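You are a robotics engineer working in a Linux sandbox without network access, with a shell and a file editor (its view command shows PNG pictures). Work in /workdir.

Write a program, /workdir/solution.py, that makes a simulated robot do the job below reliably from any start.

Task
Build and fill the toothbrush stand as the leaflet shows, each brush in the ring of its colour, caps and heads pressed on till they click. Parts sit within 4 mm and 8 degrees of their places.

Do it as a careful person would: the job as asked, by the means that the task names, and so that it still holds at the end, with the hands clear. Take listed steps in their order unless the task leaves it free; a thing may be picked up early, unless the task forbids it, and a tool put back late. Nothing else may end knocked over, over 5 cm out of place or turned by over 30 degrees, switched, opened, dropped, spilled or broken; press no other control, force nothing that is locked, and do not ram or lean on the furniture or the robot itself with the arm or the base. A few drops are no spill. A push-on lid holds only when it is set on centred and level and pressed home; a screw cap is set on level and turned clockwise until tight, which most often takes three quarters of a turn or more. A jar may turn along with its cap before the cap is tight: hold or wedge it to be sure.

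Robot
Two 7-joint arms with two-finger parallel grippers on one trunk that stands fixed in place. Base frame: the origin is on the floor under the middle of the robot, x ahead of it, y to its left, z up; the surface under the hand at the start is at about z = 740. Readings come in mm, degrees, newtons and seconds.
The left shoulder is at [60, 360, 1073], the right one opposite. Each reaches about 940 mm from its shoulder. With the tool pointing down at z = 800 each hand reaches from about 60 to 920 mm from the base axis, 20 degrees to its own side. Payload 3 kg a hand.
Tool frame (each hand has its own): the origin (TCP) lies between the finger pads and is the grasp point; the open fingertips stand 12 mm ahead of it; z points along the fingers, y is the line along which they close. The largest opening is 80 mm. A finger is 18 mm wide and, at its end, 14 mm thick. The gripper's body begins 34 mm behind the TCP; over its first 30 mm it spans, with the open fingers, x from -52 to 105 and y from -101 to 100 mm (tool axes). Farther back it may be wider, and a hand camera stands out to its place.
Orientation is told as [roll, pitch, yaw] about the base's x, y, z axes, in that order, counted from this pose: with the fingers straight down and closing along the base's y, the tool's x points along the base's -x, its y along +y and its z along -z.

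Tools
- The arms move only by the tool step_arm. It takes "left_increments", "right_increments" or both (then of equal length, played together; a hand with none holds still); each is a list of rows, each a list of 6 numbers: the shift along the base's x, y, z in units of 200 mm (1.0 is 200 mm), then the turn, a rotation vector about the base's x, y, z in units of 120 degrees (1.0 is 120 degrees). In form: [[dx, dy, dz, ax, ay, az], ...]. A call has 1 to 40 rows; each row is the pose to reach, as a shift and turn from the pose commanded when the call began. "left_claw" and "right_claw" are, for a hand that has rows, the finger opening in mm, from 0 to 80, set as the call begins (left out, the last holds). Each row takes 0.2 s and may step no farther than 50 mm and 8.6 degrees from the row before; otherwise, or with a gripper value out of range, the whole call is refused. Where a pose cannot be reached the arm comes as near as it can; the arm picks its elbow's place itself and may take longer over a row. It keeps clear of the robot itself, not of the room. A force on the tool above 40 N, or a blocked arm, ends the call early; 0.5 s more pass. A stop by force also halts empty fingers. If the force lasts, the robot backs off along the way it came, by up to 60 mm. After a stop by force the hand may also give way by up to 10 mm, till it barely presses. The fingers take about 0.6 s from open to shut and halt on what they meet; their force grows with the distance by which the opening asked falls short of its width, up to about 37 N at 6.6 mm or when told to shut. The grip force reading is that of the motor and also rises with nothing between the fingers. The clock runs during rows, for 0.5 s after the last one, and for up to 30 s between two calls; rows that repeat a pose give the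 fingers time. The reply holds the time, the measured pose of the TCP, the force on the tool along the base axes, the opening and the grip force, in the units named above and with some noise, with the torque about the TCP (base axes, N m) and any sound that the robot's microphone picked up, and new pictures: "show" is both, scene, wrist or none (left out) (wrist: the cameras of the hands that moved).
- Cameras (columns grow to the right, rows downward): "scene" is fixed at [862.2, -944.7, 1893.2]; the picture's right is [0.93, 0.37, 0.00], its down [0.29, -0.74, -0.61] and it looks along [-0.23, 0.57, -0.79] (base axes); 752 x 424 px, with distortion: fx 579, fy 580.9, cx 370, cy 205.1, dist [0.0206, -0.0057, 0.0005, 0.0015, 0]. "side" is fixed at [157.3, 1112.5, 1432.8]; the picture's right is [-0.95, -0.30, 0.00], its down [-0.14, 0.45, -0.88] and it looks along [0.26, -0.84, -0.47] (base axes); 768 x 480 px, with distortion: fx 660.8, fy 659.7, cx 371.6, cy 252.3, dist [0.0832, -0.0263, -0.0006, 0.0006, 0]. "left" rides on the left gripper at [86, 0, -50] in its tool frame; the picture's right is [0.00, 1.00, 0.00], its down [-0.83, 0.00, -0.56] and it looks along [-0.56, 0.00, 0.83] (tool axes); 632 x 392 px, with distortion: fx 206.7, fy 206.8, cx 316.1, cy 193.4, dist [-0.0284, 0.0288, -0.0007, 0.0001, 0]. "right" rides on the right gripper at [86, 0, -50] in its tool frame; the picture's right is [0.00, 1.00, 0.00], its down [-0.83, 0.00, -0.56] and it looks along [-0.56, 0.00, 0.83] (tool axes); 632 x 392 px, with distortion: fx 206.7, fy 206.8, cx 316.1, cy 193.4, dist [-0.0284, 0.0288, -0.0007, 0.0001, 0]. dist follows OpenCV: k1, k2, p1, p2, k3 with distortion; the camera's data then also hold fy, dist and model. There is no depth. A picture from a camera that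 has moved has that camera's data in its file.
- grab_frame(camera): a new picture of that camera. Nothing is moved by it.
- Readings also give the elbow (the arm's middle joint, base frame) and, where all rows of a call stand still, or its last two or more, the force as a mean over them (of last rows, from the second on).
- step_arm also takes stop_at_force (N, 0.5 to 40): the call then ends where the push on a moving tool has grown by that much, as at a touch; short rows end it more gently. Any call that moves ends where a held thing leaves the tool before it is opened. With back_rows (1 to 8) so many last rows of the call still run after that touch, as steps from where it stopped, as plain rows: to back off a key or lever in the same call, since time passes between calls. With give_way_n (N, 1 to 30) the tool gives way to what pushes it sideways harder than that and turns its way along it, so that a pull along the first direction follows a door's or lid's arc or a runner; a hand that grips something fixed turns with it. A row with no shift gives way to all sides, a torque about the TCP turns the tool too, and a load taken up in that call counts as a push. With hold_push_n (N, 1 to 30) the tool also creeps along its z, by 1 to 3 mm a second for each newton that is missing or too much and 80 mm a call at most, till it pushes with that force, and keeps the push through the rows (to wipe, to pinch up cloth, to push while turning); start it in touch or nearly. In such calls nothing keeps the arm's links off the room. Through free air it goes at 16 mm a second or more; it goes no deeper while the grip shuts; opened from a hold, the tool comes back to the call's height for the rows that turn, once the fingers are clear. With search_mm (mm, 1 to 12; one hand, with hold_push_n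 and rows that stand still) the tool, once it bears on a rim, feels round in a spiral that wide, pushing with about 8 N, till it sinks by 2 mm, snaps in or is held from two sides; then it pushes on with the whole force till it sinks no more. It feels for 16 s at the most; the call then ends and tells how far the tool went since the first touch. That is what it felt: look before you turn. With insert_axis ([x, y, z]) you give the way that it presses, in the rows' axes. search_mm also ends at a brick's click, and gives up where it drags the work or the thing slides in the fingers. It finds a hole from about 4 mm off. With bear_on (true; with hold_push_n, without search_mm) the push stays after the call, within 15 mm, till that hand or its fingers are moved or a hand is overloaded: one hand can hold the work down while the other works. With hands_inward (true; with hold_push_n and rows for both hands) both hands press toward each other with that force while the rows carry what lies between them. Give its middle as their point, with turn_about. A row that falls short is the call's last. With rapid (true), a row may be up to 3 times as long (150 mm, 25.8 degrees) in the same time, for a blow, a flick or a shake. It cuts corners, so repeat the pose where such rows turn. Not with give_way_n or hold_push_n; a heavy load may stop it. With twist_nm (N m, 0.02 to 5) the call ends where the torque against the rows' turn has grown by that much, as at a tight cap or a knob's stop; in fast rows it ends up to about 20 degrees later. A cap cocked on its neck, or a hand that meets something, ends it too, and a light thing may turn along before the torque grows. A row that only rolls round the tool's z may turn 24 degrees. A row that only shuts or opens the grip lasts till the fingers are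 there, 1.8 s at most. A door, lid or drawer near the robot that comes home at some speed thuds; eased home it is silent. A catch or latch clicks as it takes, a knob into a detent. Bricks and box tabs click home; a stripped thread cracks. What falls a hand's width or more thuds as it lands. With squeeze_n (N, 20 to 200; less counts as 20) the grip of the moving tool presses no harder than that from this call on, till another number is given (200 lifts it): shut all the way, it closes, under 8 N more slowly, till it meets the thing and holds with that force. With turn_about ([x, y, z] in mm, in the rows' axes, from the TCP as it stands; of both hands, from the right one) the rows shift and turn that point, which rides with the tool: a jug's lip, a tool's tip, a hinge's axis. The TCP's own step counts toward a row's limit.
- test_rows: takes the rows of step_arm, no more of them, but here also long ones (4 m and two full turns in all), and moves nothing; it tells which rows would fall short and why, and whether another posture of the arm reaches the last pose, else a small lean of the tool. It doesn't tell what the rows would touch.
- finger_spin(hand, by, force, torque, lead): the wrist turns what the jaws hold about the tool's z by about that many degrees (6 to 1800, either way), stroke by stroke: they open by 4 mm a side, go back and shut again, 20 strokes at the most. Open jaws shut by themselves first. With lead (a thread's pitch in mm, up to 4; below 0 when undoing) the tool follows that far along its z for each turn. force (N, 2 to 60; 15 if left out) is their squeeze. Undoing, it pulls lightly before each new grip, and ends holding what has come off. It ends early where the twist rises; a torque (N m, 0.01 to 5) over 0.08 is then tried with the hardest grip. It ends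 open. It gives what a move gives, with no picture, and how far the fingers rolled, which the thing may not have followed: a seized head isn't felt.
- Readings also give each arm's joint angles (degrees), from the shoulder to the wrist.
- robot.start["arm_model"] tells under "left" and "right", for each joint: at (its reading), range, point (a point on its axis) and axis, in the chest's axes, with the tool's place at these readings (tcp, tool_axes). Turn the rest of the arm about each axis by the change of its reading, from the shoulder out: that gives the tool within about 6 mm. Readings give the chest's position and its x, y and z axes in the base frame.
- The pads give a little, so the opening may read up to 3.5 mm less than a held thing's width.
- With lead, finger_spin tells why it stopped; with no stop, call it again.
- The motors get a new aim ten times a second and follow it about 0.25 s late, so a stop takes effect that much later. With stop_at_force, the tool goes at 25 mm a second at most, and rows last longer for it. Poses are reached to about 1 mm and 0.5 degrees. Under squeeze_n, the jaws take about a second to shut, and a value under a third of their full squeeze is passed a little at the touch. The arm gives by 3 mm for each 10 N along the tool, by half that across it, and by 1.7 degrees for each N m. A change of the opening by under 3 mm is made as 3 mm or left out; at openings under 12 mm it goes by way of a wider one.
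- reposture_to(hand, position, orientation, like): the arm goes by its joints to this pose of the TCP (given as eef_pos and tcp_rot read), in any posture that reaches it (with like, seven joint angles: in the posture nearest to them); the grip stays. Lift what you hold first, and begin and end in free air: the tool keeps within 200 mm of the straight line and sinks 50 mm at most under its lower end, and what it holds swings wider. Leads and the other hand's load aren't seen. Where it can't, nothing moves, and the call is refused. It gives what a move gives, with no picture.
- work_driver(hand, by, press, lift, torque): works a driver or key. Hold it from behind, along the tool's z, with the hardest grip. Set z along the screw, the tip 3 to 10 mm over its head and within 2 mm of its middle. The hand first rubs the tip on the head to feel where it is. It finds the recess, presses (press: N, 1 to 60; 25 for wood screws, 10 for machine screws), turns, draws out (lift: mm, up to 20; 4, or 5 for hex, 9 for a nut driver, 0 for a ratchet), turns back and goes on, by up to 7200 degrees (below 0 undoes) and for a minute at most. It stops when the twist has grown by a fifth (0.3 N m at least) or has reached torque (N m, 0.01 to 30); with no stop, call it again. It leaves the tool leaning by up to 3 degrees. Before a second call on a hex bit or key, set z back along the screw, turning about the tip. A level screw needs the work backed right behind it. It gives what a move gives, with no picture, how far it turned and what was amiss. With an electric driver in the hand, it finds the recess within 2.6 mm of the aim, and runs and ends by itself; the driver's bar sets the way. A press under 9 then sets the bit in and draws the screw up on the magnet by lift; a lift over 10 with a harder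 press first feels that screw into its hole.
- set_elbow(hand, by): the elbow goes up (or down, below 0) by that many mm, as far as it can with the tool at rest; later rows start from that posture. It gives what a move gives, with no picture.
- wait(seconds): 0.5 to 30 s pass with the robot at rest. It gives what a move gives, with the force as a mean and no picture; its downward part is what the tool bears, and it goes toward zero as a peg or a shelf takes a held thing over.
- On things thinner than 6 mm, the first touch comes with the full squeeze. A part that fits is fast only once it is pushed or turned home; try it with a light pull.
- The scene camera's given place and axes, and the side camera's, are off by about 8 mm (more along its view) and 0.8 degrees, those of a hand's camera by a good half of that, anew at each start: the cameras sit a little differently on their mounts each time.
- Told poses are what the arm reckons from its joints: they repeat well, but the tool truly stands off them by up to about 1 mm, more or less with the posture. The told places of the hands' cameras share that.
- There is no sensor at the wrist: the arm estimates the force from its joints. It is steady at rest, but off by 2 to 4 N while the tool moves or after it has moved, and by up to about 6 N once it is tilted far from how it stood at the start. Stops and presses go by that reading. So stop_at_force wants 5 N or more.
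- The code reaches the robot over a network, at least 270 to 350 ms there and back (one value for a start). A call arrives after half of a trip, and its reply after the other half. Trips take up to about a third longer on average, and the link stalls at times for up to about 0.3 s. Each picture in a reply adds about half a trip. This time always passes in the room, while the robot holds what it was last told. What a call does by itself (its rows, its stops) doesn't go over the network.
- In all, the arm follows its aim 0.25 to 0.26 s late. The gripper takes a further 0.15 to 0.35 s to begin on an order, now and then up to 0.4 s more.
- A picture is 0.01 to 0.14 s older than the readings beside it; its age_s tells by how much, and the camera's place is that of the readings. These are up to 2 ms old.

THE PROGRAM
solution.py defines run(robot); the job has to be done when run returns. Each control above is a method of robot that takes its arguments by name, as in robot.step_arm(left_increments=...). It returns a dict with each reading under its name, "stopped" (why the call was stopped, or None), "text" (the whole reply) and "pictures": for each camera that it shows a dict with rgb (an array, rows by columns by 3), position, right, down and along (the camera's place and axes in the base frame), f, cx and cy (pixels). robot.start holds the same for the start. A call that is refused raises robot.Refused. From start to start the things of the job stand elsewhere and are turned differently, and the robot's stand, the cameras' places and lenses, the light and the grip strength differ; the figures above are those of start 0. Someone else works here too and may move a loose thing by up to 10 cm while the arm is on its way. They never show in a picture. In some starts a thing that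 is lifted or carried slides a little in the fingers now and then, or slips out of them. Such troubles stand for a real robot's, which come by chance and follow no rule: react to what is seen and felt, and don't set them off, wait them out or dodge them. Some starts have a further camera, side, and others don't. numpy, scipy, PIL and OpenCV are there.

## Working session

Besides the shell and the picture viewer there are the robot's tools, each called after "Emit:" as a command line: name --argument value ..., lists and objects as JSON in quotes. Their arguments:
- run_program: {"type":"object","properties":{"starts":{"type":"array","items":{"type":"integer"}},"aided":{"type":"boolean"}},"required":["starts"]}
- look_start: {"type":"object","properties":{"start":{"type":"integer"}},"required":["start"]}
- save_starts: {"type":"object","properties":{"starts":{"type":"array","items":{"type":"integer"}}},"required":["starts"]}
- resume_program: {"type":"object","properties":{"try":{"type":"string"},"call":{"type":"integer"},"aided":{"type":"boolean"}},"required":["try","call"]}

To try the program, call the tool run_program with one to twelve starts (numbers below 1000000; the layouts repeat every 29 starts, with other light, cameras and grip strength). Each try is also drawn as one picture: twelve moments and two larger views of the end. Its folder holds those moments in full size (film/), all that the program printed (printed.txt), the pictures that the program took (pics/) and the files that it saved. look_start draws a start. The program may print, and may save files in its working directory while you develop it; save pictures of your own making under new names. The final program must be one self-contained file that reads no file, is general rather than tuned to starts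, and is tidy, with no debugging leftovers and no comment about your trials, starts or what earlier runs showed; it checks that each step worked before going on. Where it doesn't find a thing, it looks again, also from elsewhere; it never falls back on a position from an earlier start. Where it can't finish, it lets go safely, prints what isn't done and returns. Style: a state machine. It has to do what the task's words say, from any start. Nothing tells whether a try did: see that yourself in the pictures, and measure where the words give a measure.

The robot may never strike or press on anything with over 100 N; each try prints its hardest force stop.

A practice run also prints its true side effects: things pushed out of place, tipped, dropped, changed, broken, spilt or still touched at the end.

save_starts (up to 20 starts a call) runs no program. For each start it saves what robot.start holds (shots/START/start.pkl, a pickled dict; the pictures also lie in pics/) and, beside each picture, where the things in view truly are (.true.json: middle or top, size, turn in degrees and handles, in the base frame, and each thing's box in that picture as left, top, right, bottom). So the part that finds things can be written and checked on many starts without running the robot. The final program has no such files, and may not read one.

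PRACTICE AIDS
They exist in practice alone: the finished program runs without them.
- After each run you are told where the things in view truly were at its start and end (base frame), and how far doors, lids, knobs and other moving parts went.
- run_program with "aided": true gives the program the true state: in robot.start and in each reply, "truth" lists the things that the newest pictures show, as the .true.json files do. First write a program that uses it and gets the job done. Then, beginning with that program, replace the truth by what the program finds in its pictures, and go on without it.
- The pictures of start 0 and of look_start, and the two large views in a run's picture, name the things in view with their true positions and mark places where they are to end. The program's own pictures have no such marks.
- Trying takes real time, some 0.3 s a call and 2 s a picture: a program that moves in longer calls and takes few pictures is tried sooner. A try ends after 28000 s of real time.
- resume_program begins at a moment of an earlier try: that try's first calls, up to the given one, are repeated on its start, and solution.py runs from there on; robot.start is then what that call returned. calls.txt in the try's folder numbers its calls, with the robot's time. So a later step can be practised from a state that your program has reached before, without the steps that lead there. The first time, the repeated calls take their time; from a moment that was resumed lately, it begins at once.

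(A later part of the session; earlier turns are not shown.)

Emit:
run_program --starts '[151,152,153,154,155,156,157,158,159,160]'

```text
start 151: the program ran to its end; ended at 911 s after 346 calls; force stops 0; side effects: none; picture: runs/020_start151/film.png
truly, at the start (base frame, mm): bamboo base middle [615.0, -74.0, 753.0], turned -161.0 degrees; side board middle [552.0, 237.0, 784.0], turned -74.0 degrees; rinsing cup middle [467.0, 263.0, 775.0], turned 82.0 degrees; side board middle [569.0, 179.0, 784.0], turned -74.0 degrees; rinsing cup middle [597.0, 340.0, 775.0], turned -116.0 degrees; brush shelf middle [713.0, 359.0, 762.0], turned -89.0 degrees; pink brush handle middle [721.0, -380.0, 810.0], turned -94.0 degrees; green brush handle middle [728.0, -280.0, 810.0], turned -94.0 degrees; blue brush handle middle [717.0, -430.0, 810.0], turned -94.0 degrees; orange brush handle middle [725.0, -330.0, 810.0], turned -94.0 degrees; toothpaste dispenser middle [588.0, -330.0, 789.0], turned -150.0 degrees; sand timer middle [426.0, -103.0, 774.0], turned 71.0 degrees; pin cap middle [640.0, 126.0, 747.0], turned 86.0 degrees; pin cap middle [520.0, 498.0, 747.0], turned -87.0 degrees; pink brush head middle [675.0, -327.0, 778.0], turned -94.0 degrees; green brush head middle [667.0, -426.0, 778.0], turned -94.0 degrees
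truly, at the end (base frame, mm): bamboo base middle [615.0, -74.0, 753.0], turned -161.0 degrees; side board middle [513.0, -152.0, 787.0], turned 19.0 degrees; rinsing cup middle [512.0, -71.0, 793.0], turned -151.0 degrees; side board middle [743.0, -72.0, 787.0], turned -161.0 degrees; rinsing cup middle [694.0, -9.0, 793.0], turned -113.0 degrees; brush shelf middle [628.0, -112.0, 811.0], turned -161.0 degrees; pink brush handle middle [702.0, -87.0, 812.0], turned -161.0 degrees; green brush handle middle [653.0, -104.0, 812.0], turned -161.0 degrees; blue brush handle middle [603.0, -120.0, 812.0], turned -161.0 degrees; orange brush handle middle [554.0, -137.0, 812.0], turned -161.0 degrees; toothpaste dispenser middle [629.0, -31.0, 797.0], turned -149.0 degrees; sand timer middle [576.0, -50.0, 782.0], turned -25.0 degrees; pin cap middle [743.0, -72.0, 823.0], turned 88.0 degrees; pin cap middle [513.0, -152.0, 823.0], turned -89.0 degrees; pink brush head middle [701.0, -86.0, 892.0], turned -160.0 degrees; green brush head middle [652.0, -103.0, 892.0], turned -160.0 degrees
missed #82 shelf height 19.7 ; The stand is built and filled.
| placed 17 calls 346 cpu 99

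start 152: the program ran to its end; ended at 420 s after 137 calls; force stops 0; side effects: none; picture: runs/020_start152/film.png
truly, at the start (base frame, mm): bamboo base middle [808.0, -97.0, 753.0], turned -84.0 degrees; side board middle [667.0, 252.0, 784.0], turned -95.0 degrees; rinsing cup middle [582.0, 25.0, 775.0], turned 85.0 degrees; side board middle [662.0, 192.0, 784.0], turned -95.0 degrees; rinsing cup middle [550.0, 194.0, 775.0], turned 67.0 degrees; brush shelf middle [870.0, 286.0, 762.0], turned -93.0 degrees; pink brush handle middle [768.0, -428.0, 810.0], turned -94.0 degrees; green brush handle middle [776.0, -328.0, 810.0], turned -94.0 degrees; blue brush handle middle [765.0, -478.0, 810.0], turned -94.0 degrees; orange brush handle middle [772.0, -378.0, 810.0], turned -94.0 degrees; toothpaste dispenser middle [538.0, -205.0, 789.0], turned 115.0 degrees; sand timer middle [650.0, 3.0, 774.0], turned 136.0 degrees; pin cap middle [704.0, 81.0, 747.0], turned -28.0 degrees; pin cap middle [668.0, 388.0, 747.0], turned -32.0 degrees; pink brush head middle [722.0, -374.0, 778.0], turned -94.0 degrees; green brush head middle [715.0, -474.0, 778.0], turned -94.0 degrees
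truly, at the end (base frame, mm): bamboo base middle [770.0, -110.0, 753.0], turned -83.0 degrees; side board middle [824.0, -226.0, 787.0], turned -84.0 degrees; rinsing cup middle [582.0, 25.0, 775.0], turned 85.0 degrees; side board middle [796.0, 16.0, 787.0], turned -83.0 degrees; rinsing cup middle [550.0, 194.0, 775.0], turned 67.0 degrees; brush shelf middle [816.0, -105.0, 826.0], turned -83.0 degrees; pink brush handle middle [768.0, -428.0, 810.0], turned -94.0 degrees; green brush handle middle [776.0, -328.0, 810.0], turned -94.0 degrees; blue brush handle middle [765.0, -478.0, 810.0], turned -94.0 degrees; orange brush handle middle [772.0, -378.0, 810.0], turned -94.0 degrees; toothpaste dispenser middle [538.0, -205.0, 789.0], turned 115.0 degrees; sand timer middle [650.0, 3.0, 774.0], turned 136.0 degrees; pin cap middle [704.0, 81.0, 747.0], turned -28.0 degrees; pin cap middle [668.0, 388.0, 747.0], turned -32.0 degrees; pink brush head middle [722.0, -374.0, 778.0], turned -94.0 degrees; green brush head middle [715.0, -474.0, 778.0], turned -94.0 degrees
find #36 None base [808.6 ; plan #72 board ; shift #83 board; missed #106 shelf height 8.9 e; shift #108 shelf; missed #114 shelf height 20.8 ; missed #120 shelf height 20.6 ; missed #128 shelf height 20.5 ; missed #131 shelf height 10.3 ; set_down #131 shelf ; give_up #132 shelf ; set_down #132 shelf ; give_up #133 shelf ; Not done: shelf, cap, cap, pink handle, green handle, blue handle, orange handle, pink head, green head, blue head, orange head, timer, dispenser, cup, cup.
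| placed 2 calls 137 cpu 49

start 153: the program ran to its end; ended at 902 s after 354 calls; force stops 0; side effects: none; picture: runs/020_start153/film.png
truly, at the start (base frame, mm): bamboo base middle [627.0, -29.0, 753.0], turned -79.0 degrees; side board middle [639.0, 238.0, 784.0], turned -90.0 degrees; rinsing cup middle [620.0, 341.0, 775.0], turned 160.0 degrees; side board middle [639.0, 178.0, 784.0], turned -90.0 degrees; rinsing cup middle [504.0, 389.0, 775.0], turned 153.0 degrees; brush shelf middle [738.0, 311.0, 762.0], turned -88.0 degrees; pink brush handle middle [685.0, -362.0, 810.0], turned -91.0 degrees; green brush handle middle [686.0, -262.0, 810.0], turned -91.0 degrees; blue brush handle middle [685.0, -412.0, 810.0], turned -91.0 degrees; orange brush handle middle [686.0, -312.0, 810.0], turned -91.0 degrees; toothpaste dispenser middle [472.0, -92.0, 789.0], turned -21.0 degrees; sand timer middle [719.0, -559.0, 774.0], turned -91.0 degrees; pin cap middle [500.0, 238.0, 747.0], turned 22.0 degrees; pin cap middle [449.0, 247.0, 747.0], turned 84.0 degrees; pink brush head middle [635.0, -311.0, 778.0], turned -91.0 degrees; green brush head middle [634.0, -411.0, 778.0], turned -91.0 degrees
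truly, at the end (base frame, mm): bamboo base middle [627.0, -29.0, 753.0], turned -79.0 degrees; side board middle [690.0, -141.0, 787.0], turned -79.0 degrees; rinsing cup middle [574.0, 59.0, 793.0], turned 159.0 degrees; side board middle [643.0, 98.0, 787.0], turned -79.0 degrees; rinsing cup middle [610.0, -130.0, 793.0], turned -10.0 degrees; brush shelf middle [667.0, -21.0, 811.0], turned -79.0 degrees; pink brush handle middle [651.0, 55.0, 812.0], turned -80.0 degrees; green brush handle middle [661.0, 4.0, 812.0], turned -77.0 degrees; blue brush handle middle [671.0, -47.0, 812.0], turned -79.0 degrees; orange brush handle middle [682.0, -98.0, 812.0], turned -78.0 degrees; toothpaste dispenser middle [587.0, -9.0, 797.0], turned -22.0 degrees; sand timer middle [597.0, -64.0, 782.0], turned -90.0 degrees; pin cap middle [643.0, 98.0, 823.0], turned 26.0 degrees; pin cap middle [690.0, -141.0, 823.0], turned 85.0 degrees; pink brush head middle [650.0, 55.0, 892.0], turned -79.0 degrees; green brush head middle [660.0, 4.0, 892.0], turned -78.0 degrees
shift #265 timer; find #314 cup cup [504.1 3; plan #329 cup ; The stand is built and filled.
| placed 17 calls 354 cpu 104

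start 154: the program ran to its end; ended at 921 s after 339 calls; force stops 0; side effects: none; picture: runs/020_start154/film.png
truly, at the start (base frame, mm): bamboo base middle [521.0, -140.0, 753.0], turned -33.0 degrees; side board middle [454.0, 171.0, 784.0], turned -121.0 degrees; rinsing cup middle [437.0, 260.0, 775.0], turned 94.0 degrees; side board middle [423.0, 119.0, 784.0], turned -121.0 degrees; rinsing cup middle [442.0, 368.0, 775.0], turned -170.0 degrees; brush shelf middle [610.0, 185.0, 762.0], turned -93.0 degrees; pink brush handle middle [646.0, -424.0, 810.0], turned -78.0 degrees; green brush handle middle [625.0, -326.0, 810.0], turned -78.0 degrees; blue brush handle middle [656.0, -473.0, 810.0], turned -78.0 degrees; orange brush handle middle [635.0, -375.0, 810.0], turned -78.0 degrees; toothpaste dispenser middle [395.0, -329.0, 789.0], turned -177.0 degrees; sand timer middle [561.0, -549.0, 774.0], turned -150.0 degrees; pin cap middle [794.0, 87.0, 747.0], turned 70.0 degrees; pin cap middle [385.0, 37.0, 747.0], turned 109.0 degrees; pink brush head middle [586.0, -386.0, 778.0], turned -78.0 degrees; green brush head middle [607.0, -484.0, 778.0], turned -78.0 degrees
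truly, at the end (base frame, mm): bamboo base middle [521.0, -140.0, 753.0], turned -33.0 degrees; side board middle [645.0, -173.0, 787.0], turned 147.0 degrees; rinsing cup middle [421.0, -119.0, 793.0], turned -69.0 degrees; side board middle [440.0, -40.0, 787.0], turned 147.0 degrees; rinsing cup middle [582.0, -223.0, 793.0], turned -110.0 degrees; brush shelf middle [543.0, -106.0, 811.0], turned -33.0 degrees; pink brush handle middle [477.0, -64.0, 812.0], turned -34.0 degrees; green brush handle middle [521.0, -93.0, 812.0], turned -32.0 degrees; blue brush handle middle [565.0, -120.0, 812.0], turned -33.0 degrees; orange brush handle middle [608.0, -149.0, 812.0], turned -33.0 degrees; toothpaste dispenser middle [479.0, -155.0, 797.0], turned 83.0 degrees; sand timer middle [525.0, -185.0, 782.0], turned -153.0 degrees; pin cap middle [645.0, -173.0, 823.0], turned 77.0 degrees; pin cap middle [440.0, -40.0, 823.0], turned 107.0 degrees; pink brush head middle [476.0, -65.0, 892.0], turned -33.0 degrees; green brush head middle [520.0, -94.0, 892.0], turned -32.0 degrees
shift #303 cup; The stand is built and filled.
| placed 17 calls 339 cpu 100

start 155: the program ran to its end; ended at 1354 s after 521 calls; force stops 0; side effects: none; picture: runs/020_start155/film.png
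truly, at the start (base frame, mm): bamboo base middle [548.0, -186.0, 753.0], turned -131.0 degrees; side board middle [505.0, 153.0, 784.0], turned -64.0 degrees; rinsing cup middle [395.0, 107.0, 775.0], turned 35.0 degrees; side board middle [531.0, 99.0, 784.0], turned -64.0 degrees; rinsing cup middle [384.0, 198.0, 775.0], turned -147.0 degrees; brush shelf middle [662.0, 148.0, 762.0], turned -86.0 degrees; pink brush handle middle [655.0, -487.0, 810.0], turned -91.0 degrees; green brush handle middle [657.0, -387.0, 810.0], turned -91.0 degrees; blue brush handle middle [654.0, -537.0, 810.0], turned -91.0 degrees; orange brush handle middle [656.0, -437.0, 810.0], turned -91.0 degrees; toothpaste dispenser middle [740.0, -645.0, 789.0], turned 37.0 degrees; sand timer middle [434.0, -444.0, 774.0], turned 134.0 degrees; pin cap middle [416.0, 325.0, 747.0], turned 57.0 degrees; pin cap middle [558.0, 299.0, 747.0], turned -49.0 degrees; pink brush head middle [606.0, -436.0, 778.0], turned -91.0 degrees; green brush head middle [604.0, -536.0, 778.0], turned -91.0 degrees
truly, at the end (base frame, mm): bamboo base middle [548.0, -186.0, 753.0], turned -131.0 degrees; side board middle [498.0, -304.0, 787.0], turned -131.0 degrees; rinsing cup middle [584.0, -90.0, 793.0], turned 135.0 degrees; side board middle [659.0, -121.0, 787.0], turned -131.0 degrees; rinsing cup middle [458.0, -235.0, 793.0], turned -11.0 degrees; brush shelf middle [579.0, -213.0, 811.0], turned -131.0 degrees; pink brush handle middle [630.0, -155.0, 812.0], turned -131.0 degrees; green brush handle middle [596.0, -194.0, 812.0], turned -132.0 degrees; blue brush handle middle [562.0, -232.0, 812.0], turned -130.0 degrees; orange brush handle middle [527.0, -271.0, 812.0], turned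 -126.0 degrees; toothpaste dispenser middle [540.0, -142.0, 797.0], turned 36.0 degrees; sand timer middle [502.0, -184.0, 782.0], turned 142.0 degrees; pin cap middle [498.0, -304.0, 823.0], turned -74.0 degrees; pin cap middle [659.0, -121.0, 823.0], turned -160.0 degrees; pink brush head middle [629.0, -154.0, 892.0], turned -131.0 degrees; green brush head middle [595.0, -193.0, 892.0], turned -130.0 degrees
shift #181 handle; slipped #272 timer ; find #274 timer timer [ 455.; plan #293 timer ; plan #318 timer ; plan #357 dispenser ; shift #366 dispenser; slipped #404 cup ; find #406 cup cup [406.   ; plan #420 cup ; slipped #429 cup ; find #431 cup cup [418.9  ; plan #452 cup ; plan #473 cup ; back_off #482 cup ; set_down #484 cup ; plan #493 cup ; The stand is built and filled.
| placed 17 calls 521 cpu 155

start 156: the program ran to its end; ended at 950 s after 344 calls; force stops 0; side effects: none; picture: runs/020_start156/film.png
truly, at the start (base frame, mm): bamboo base middle [481.0, -24.0, 753.0], turned 28.0 degrees; side board middle [469.0, 220.0, 784.0], turned -106.0 degrees; rinsing cup middle [483.0, 371.0, 775.0], turned -32.0 degrees; side board middle [452.0, 163.0, 784.0], turned -106.0 degrees; rinsing cup middle [340.0, 260.0, 775.0], turned 161.0 degrees; brush shelf middle [603.0, 281.0, 762.0], turned -104.0 degrees; pink brush handle middle [570.0, -295.0, 810.0], turned -84.0 degrees; green brush handle middle [560.0, -196.0, 810.0], turned -84.0 degrees; blue brush handle middle [575.0, -345.0, 810.0], turned -84.0 degrees; orange brush handle middle [565.0, -245.0, 810.0], turned -84.0 degrees; toothpaste dispenser middle [624.0, -483.0, 789.0], turned -34.0 degrees; sand timer middle [638.0, -258.0, 774.0], turned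 -82.0 degrees; pin cap middle [372.0, 164.0, 747.0], turned -165.0 degrees; pin cap middle [411.0, 288.0, 747.0], turned 95.0 degrees; pink brush head middle [515.0, -251.0, 778.0], turned -84.0 degrees; green brush head middle [525.0, -350.0, 778.0], turned -84.0 degrees
truly, at the end (base frame, mm): bamboo base middle [481.0, -24.0, 753.0], turned 28.0 degrees; side board middle [354.0, -45.0, 787.0], turned -152.0 degrees; rinsing cup middle [412.0, -100.0, 793.0], turned -95.0 degrees; side board middle [570.0, 68.0, 787.0], turned -152.0 degrees; rinsing cup middle [583.0, -11.0, 793.0], turned 158.0 degrees; brush shelf middle [462.0, 12.0, 811.0], turned 27.0 degrees; pink brush handle middle [393.0, -24.0, 812.0], turned 26.0 degrees; green brush handle middle [439.0, 0.0, 812.0], turned 26.0 degrees; blue brush handle middle [485.0, 24.0, 812.0], turned 28.0 degrees; orange brush handle middle [530.0, 48.0, 812.0], turned 24.0 degrees; toothpaste dispenser middle [473.0, -69.0, 797.0], turned -35.0 degrees; sand timer middle [522.0, -42.0, 782.0], turned -85.0 degrees; pin cap middle [354.0, -45.0, 823.0], turned -167.0 degrees; pin cap middle [570.0, 68.0, 823.0], turned 92.0 degrees; pink brush head middle [393.0, -25.0, 892.0], turned 27.0 degrees; green brush head middle [440.0, -1.0, 892.0], turned 29.0 degrees
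shift #150 handle; shift #291 dispenser; The stand is built and filled.
| placed 17 calls 344 cpu 103

start 157: the program ran to its end; ended at 1146 s after 433 calls; force stops 1, the hardest at 42 N; side effects: none; picture: runs/020_start157/film.png
truly, at the start (base frame, mm): bamboo base middle [514.0, 63.0, 753.0], turned -90.0 degrees; side board middle [485.0, 347.0, 784.0], turned -78.0 degrees; rinsing cup middle [387.0, 556.0, 775.0], turned 31.0 degrees; side board middle [498.0, 288.0, 784.0], turned -78.0 degrees; rinsing cup middle [356.0, 244.0, 775.0], turned -180.0 degrees; brush shelf middle [616.0, 381.0, 762.0], turned -106.0 degrees; pink brush handle middle [624.0, -275.0, 810.0], turned -85.0 degrees; green brush handle middle [616.0, -176.0, 810.0], turned -85.0 degrees; blue brush handle middle [628.0, -325.0, 810.0], turned -85.0 degrees; orange brush handle middle [620.0, -226.0, 810.0], turned -85.0 degrees; toothpaste dispenser middle [401.0, -112.0, 789.0], turned 97.0 degrees; sand timer middle [380.0, -2.0, 774.0], turned -177.0 degrees; pin cap middle [441.0, 406.0, 747.0], turned 7.0 degrees; pin cap middle [312.0, 101.0, 747.0], turned -146.0 degrees; pink brush head middle [570.0, -230.0, 778.0], turned -85.0 degrees; green brush head middle [578.0, -329.0, 778.0], turned -85.0 degrees
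truly, at the end (base frame, mm): bamboo base middle [515.0, 63.0, 753.0], turned -90.0 degrees; side board middle [555.0, -59.0, 787.0], turned -90.0 degrees; rinsing cup middle [479.0, -33.0, 793.0], turned 158.0 degrees; side board middle [554.0, 185.0, 787.0], turned -89.0 degrees; rinsing cup middle [478.0, 159.0, 793.0], turned 171.0 degrees; brush shelf middle [555.0, 63.0, 811.0], turned -90.0 degrees; pink brush handle middle [554.0, 141.0, 812.0], turned -88.0 degrees; green brush handle middle [555.0, 89.0, 812.0], turned -90.0 degrees; blue brush handle middle [555.0, 37.0, 812.0], turned -91.0 degrees; orange brush handle middle [556.0, -14.0, 812.0], turned -89.0 degrees; toothpaste dispenser middle [478.0, 91.0, 797.0], turned 99.0 degrees; sand timer middle [479.0, 35.0, 782.0], turned 23.0 degrees; pin cap middle [555.0, -59.0, 823.0], turned 7.0 degrees; pin cap middle [554.0, 185.0, 823.0], turned -147.0 degrees; pink brush head middle [553.0, 141.0, 892.0], turned -89.0 degrees; green brush head middle [554.0, 89.0, 892.0], turned -89.0 degrees
shift #230 head; missed #313 cup height 18.0 ; shift #315 cup; shift #317 cup; slipped #337 cup ; find #339 cup cup [413.8 3; scan #351 cup ; find #367 cup cup [700.6 6; plan #382 cup ; plan #405 cup ; The stand is built and filled.
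| placed 17 calls 433 cpu 129

start 158: the program ran to its end; ended at 1338 s after 496 calls; force stops 0; side effects: none; picture: runs/020_start158/film.png
truly, at the start (base frame, mm): bamboo base middle [675.0, -23.0, 753.0], turned 178.0 degrees; side board middle [606.0, 294.0, 784.0], turned -114.0 degrees; rinsing cup middle [634.0, 508.0, 775.0], turned 4.0 degrees; side board middle [581.0, 239.0, 784.0], turned -114.0 degrees; rinsing cup middle [604.0, 409.0, 775.0], turned -96.0 degrees; brush shelf middle [780.0, 292.0, 762.0], turned -96.0 degrees; pink brush handle middle [736.0, -270.0, 810.0], turned -86.0 degrees; green brush handle middle [728.0, -170.0, 810.0], turned -86.0 degrees; blue brush handle middle [739.0, -320.0, 810.0], turned -86.0 degrees; orange brush handle middle [732.0, -220.0, 810.0], turned -86.0 degrees; toothpaste dispenser middle [462.0, -16.0, 789.0], turned 129.0 degrees; sand timer middle [543.0, -172.0, 774.0], turned 30.0 degrees; pin cap middle [472.0, 135.0, 747.0], turned -75.0 degrees; pin cap middle [606.0, 135.0, 747.0], turned -11.0 degrees; pink brush head middle [682.0, -224.0, 778.0], turned -86.0 degrees; green brush head middle [689.0, -323.0, 778.0], turned -86.0 degrees
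truly, at the end (base frame, mm): bamboo base middle [675.0, -23.0, 753.0], turned 178.0 degrees; side board middle [552.0, -59.0, 787.0], turned 179.0 degrees; rinsing cup middle [772.0, 10.0, 793.0], turned 1.0 degrees; side board middle [796.0, -67.0, 787.0], turned 178.0 degrees; rinsing cup middle [580.0, 15.0, 793.0], turned -91.0 degrees; brush shelf middle [674.0, -63.0, 811.0], turned 178.0 degrees; pink brush handle middle [751.0, -66.0, 812.0], turned -180.0 degrees; green brush handle middle [701.0, -63.0, 812.0], turned 179.0 degrees; blue brush handle middle [648.0, -63.0, 812.0], turned -179.0 degrees; orange brush handle middle [596.0, -61.0, 812.0], turned 178.0 degrees; toothpaste dispenser middle [705.0, 12.0, 797.0], turned 125.0 degrees; sand timer middle [648.0, 13.0, 782.0], turned 22.0 degrees; pin cap middle [552.0, -59.0, 823.0], turned -74.0 degrees; pin cap middle [796.0, -67.0, 823.0], turned -12.0 degrees; pink brush head middle [751.0, -64.0, 892.0], turned 179.0 degrees; green brush head middle [701.0, -62.0, 892.0], turned 178.0 degrees
slipped #77 shelf ; find #79 shelf shelf [771.9; plan #94 shelf ; missed #107 shelf height 19.9 ; missed #113 shelf height 19.7 ; shift #129 cap; set_down #129 cap ; plan #138 cap ; slipped #325 timer ; find #327 timer timer [ 558.; plan #344 timer ; plan #369 timer ; plan #393 timer ; shift #419 dispenser; slipped #437 cup ; find #439 cup cup [613.8 3; plan #454 cup ; The stand is built and filled.
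| placed 17 calls 496 cpu 164

start 159: the program ran to its end; ended at 914 s after 341 calls; force stops 0; side effects: none; picture: runs/020_start159/film.png
truly, at the start (base frame, mm): bamboo base middle [509.0, -2.0, 753.0], turned -95.0 degrees; side board middle [448.0, 316.0, 784.0], turned -91.0 degrees; rinsing cup middle [353.0, -109.0, 775.0], turned -109.0 degrees; side board middle [447.0, 256.0, 784.0], turned -91.0 degrees; rinsing cup middle [359.0, 184.0, 775.0], turned 112.0 degrees; brush shelf middle [603.0, 304.0, 762.0], turned -81.0 degrees; pink brush handle middle [646.0, -354.0, 810.0], turned -92.0 degrees; green brush handle middle [649.0, -254.0, 810.0], turned -92.0 degrees; blue brush handle middle [644.0, -404.0, 810.0], turned -92.0 degrees; orange brush handle middle [647.0, -304.0, 810.0], turned -92.0 degrees; toothpaste dispenser middle [361.0, -436.0, 789.0], turned -74.0 degrees; sand timer middle [388.0, -254.0, 774.0], turned 40.0 degrees; pin cap middle [399.0, 110.0, 747.0], turned -92.0 degrees; pin cap middle [503.0, 389.0, 747.0], turned -61.0 degrees; pink brush head middle [597.0, -303.0, 778.0], turned -92.0 degrees; green brush head middle [594.0, -403.0, 778.0], turned -92.0 degrees
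truly, at the end (base frame, mm): bamboo base middle [509.0, -2.0, 753.0], turned -95.0 degrees; side board middle [540.0, -127.0, 787.0], turned -94.0 degrees; rinsing cup middle [481.0, 97.0, 793.0], turned -112.0 degrees; side board middle [559.0, 116.0, 787.0], turned -95.0 degrees; rinsing cup middle [466.0, -95.0, 793.0], turned 114.0 degrees; brush shelf middle [550.0, -5.0, 811.0], turned -95.0 degrees; pink brush handle middle [556.0, 73.0, 812.0], turned -94.0 degrees; green brush handle middle [552.0, 22.0, 812.0], turned -89.0 degrees; blue brush handle middle [548.0, -31.0, 812.0], turned -95.0 degrees; orange brush handle middle [543.0, -82.0, 812.0], turned -95.0 degrees; toothpaste dispenser middle [476.0, 28.0, 797.0], turned 123.0 degrees; sand timer middle [471.0, -27.0, 782.0], turned -139.0 degrees; pin cap middle [559.0, 116.0, 823.0], turned -87.0 degrees; pin cap middle [540.0, -127.0, 823.0], turned -59.0 degrees; pink brush head middle [555.0, 73.0, 892.0], turned -94.0 degrees; green brush head middle [551.0, 22.0, 892.0], turned -94.0 degrees
shift #79 shelf; The stand is built and filled.
| placed 17 calls 341 cpu 104

start 160: the program ran to its end; ended at 880 s after 338 calls; force stops 0; side effects: none; picture: runs/020_start160/film.png
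truly, at the start (base frame, mm): bamboo base middle [698.0, -125.0, 753.0], turned -85.0 degrees; side board middle [650.0, 185.0, 784.0], turned -90.0 degrees; rinsing cup middle [449.0, 129.0, 775.0], turned 60.0 degrees; side board middle [650.0, 125.0, 784.0], turned -90.0 degrees; rinsing cup middle [486.0, 38.0, 775.0], turned -151.0 degrees; brush shelf middle [739.0, 266.0, 762.0], turned -88.0 degrees; pink brush handle middle [801.0, -458.0, 810.0], turned -97.0 degrees; green brush handle middle [814.0, -359.0, 810.0], turned -97.0 degrees; blue brush handle middle [795.0, -508.0, 810.0], turned -97.0 degrees; orange brush handle middle [808.0, -409.0, 810.0], turned -97.0 degrees; toothpaste dispenser middle [490.0, -131.0, 789.0], turned 166.0 degrees; sand timer middle [619.0, -392.0, 774.0], turned -30.0 degrees; pin cap middle [522.0, 252.0, 747.0], turned -31.0 degrees; pin cap middle [568.0, 205.0, 747.0], turned -114.0 degrees; pink brush head middle [758.0, -402.0, 778.0], turned -97.0 degrees; green brush head middle [745.0, -501.0, 778.0], turned -97.0 degrees
truly, at the end (base frame, mm): bamboo base middle [698.0, -125.0, 753.0], turned -85.0 degrees; side board middle [749.0, -243.0, 787.0], turned -86.0 degrees; rinsing cup middle [671.0, -223.0, 793.0], turned 60.0 degrees; side board middle [728.0, 0.0, 787.0], turned -85.0 degrees; rinsing cup middle [655.0, -33.0, 793.0], turned -162.0 degrees; brush shelf middle [739.0, -121.0, 811.0], turned -85.0 degrees; pink brush handle middle [732.0, -44.0, 812.0], turned -85.0 degrees; green brush handle middle [736.0, -95.0, 812.0], turned -85.0 degrees; blue brush handle middle [741.0, -147.0, 812.0], turned -87.0 degrees; orange brush handle middle [746.0, -199.0, 812.0], turned -85.0 degrees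; toothpaste dispenser middle [660.0, -101.0, 797.0], turned 168.0 degrees; sand timer middle [666.0, -156.0, 782.0], turned -95.0 degrees; pin cap middle [749.0, -243.0, 823.0], turned -35.0 degrees; pin cap middle [728.0, 0.0, 823.0], turned -118.0 degrees; pink brush head middle [731.0, -44.0, 892.0], turned -85.0 degrees; green brush head middle [735.0, -95.0, 892.0], turned -84.0 degrees
The stand is built and filled.
| placed 17 calls 338 cpu 97
```

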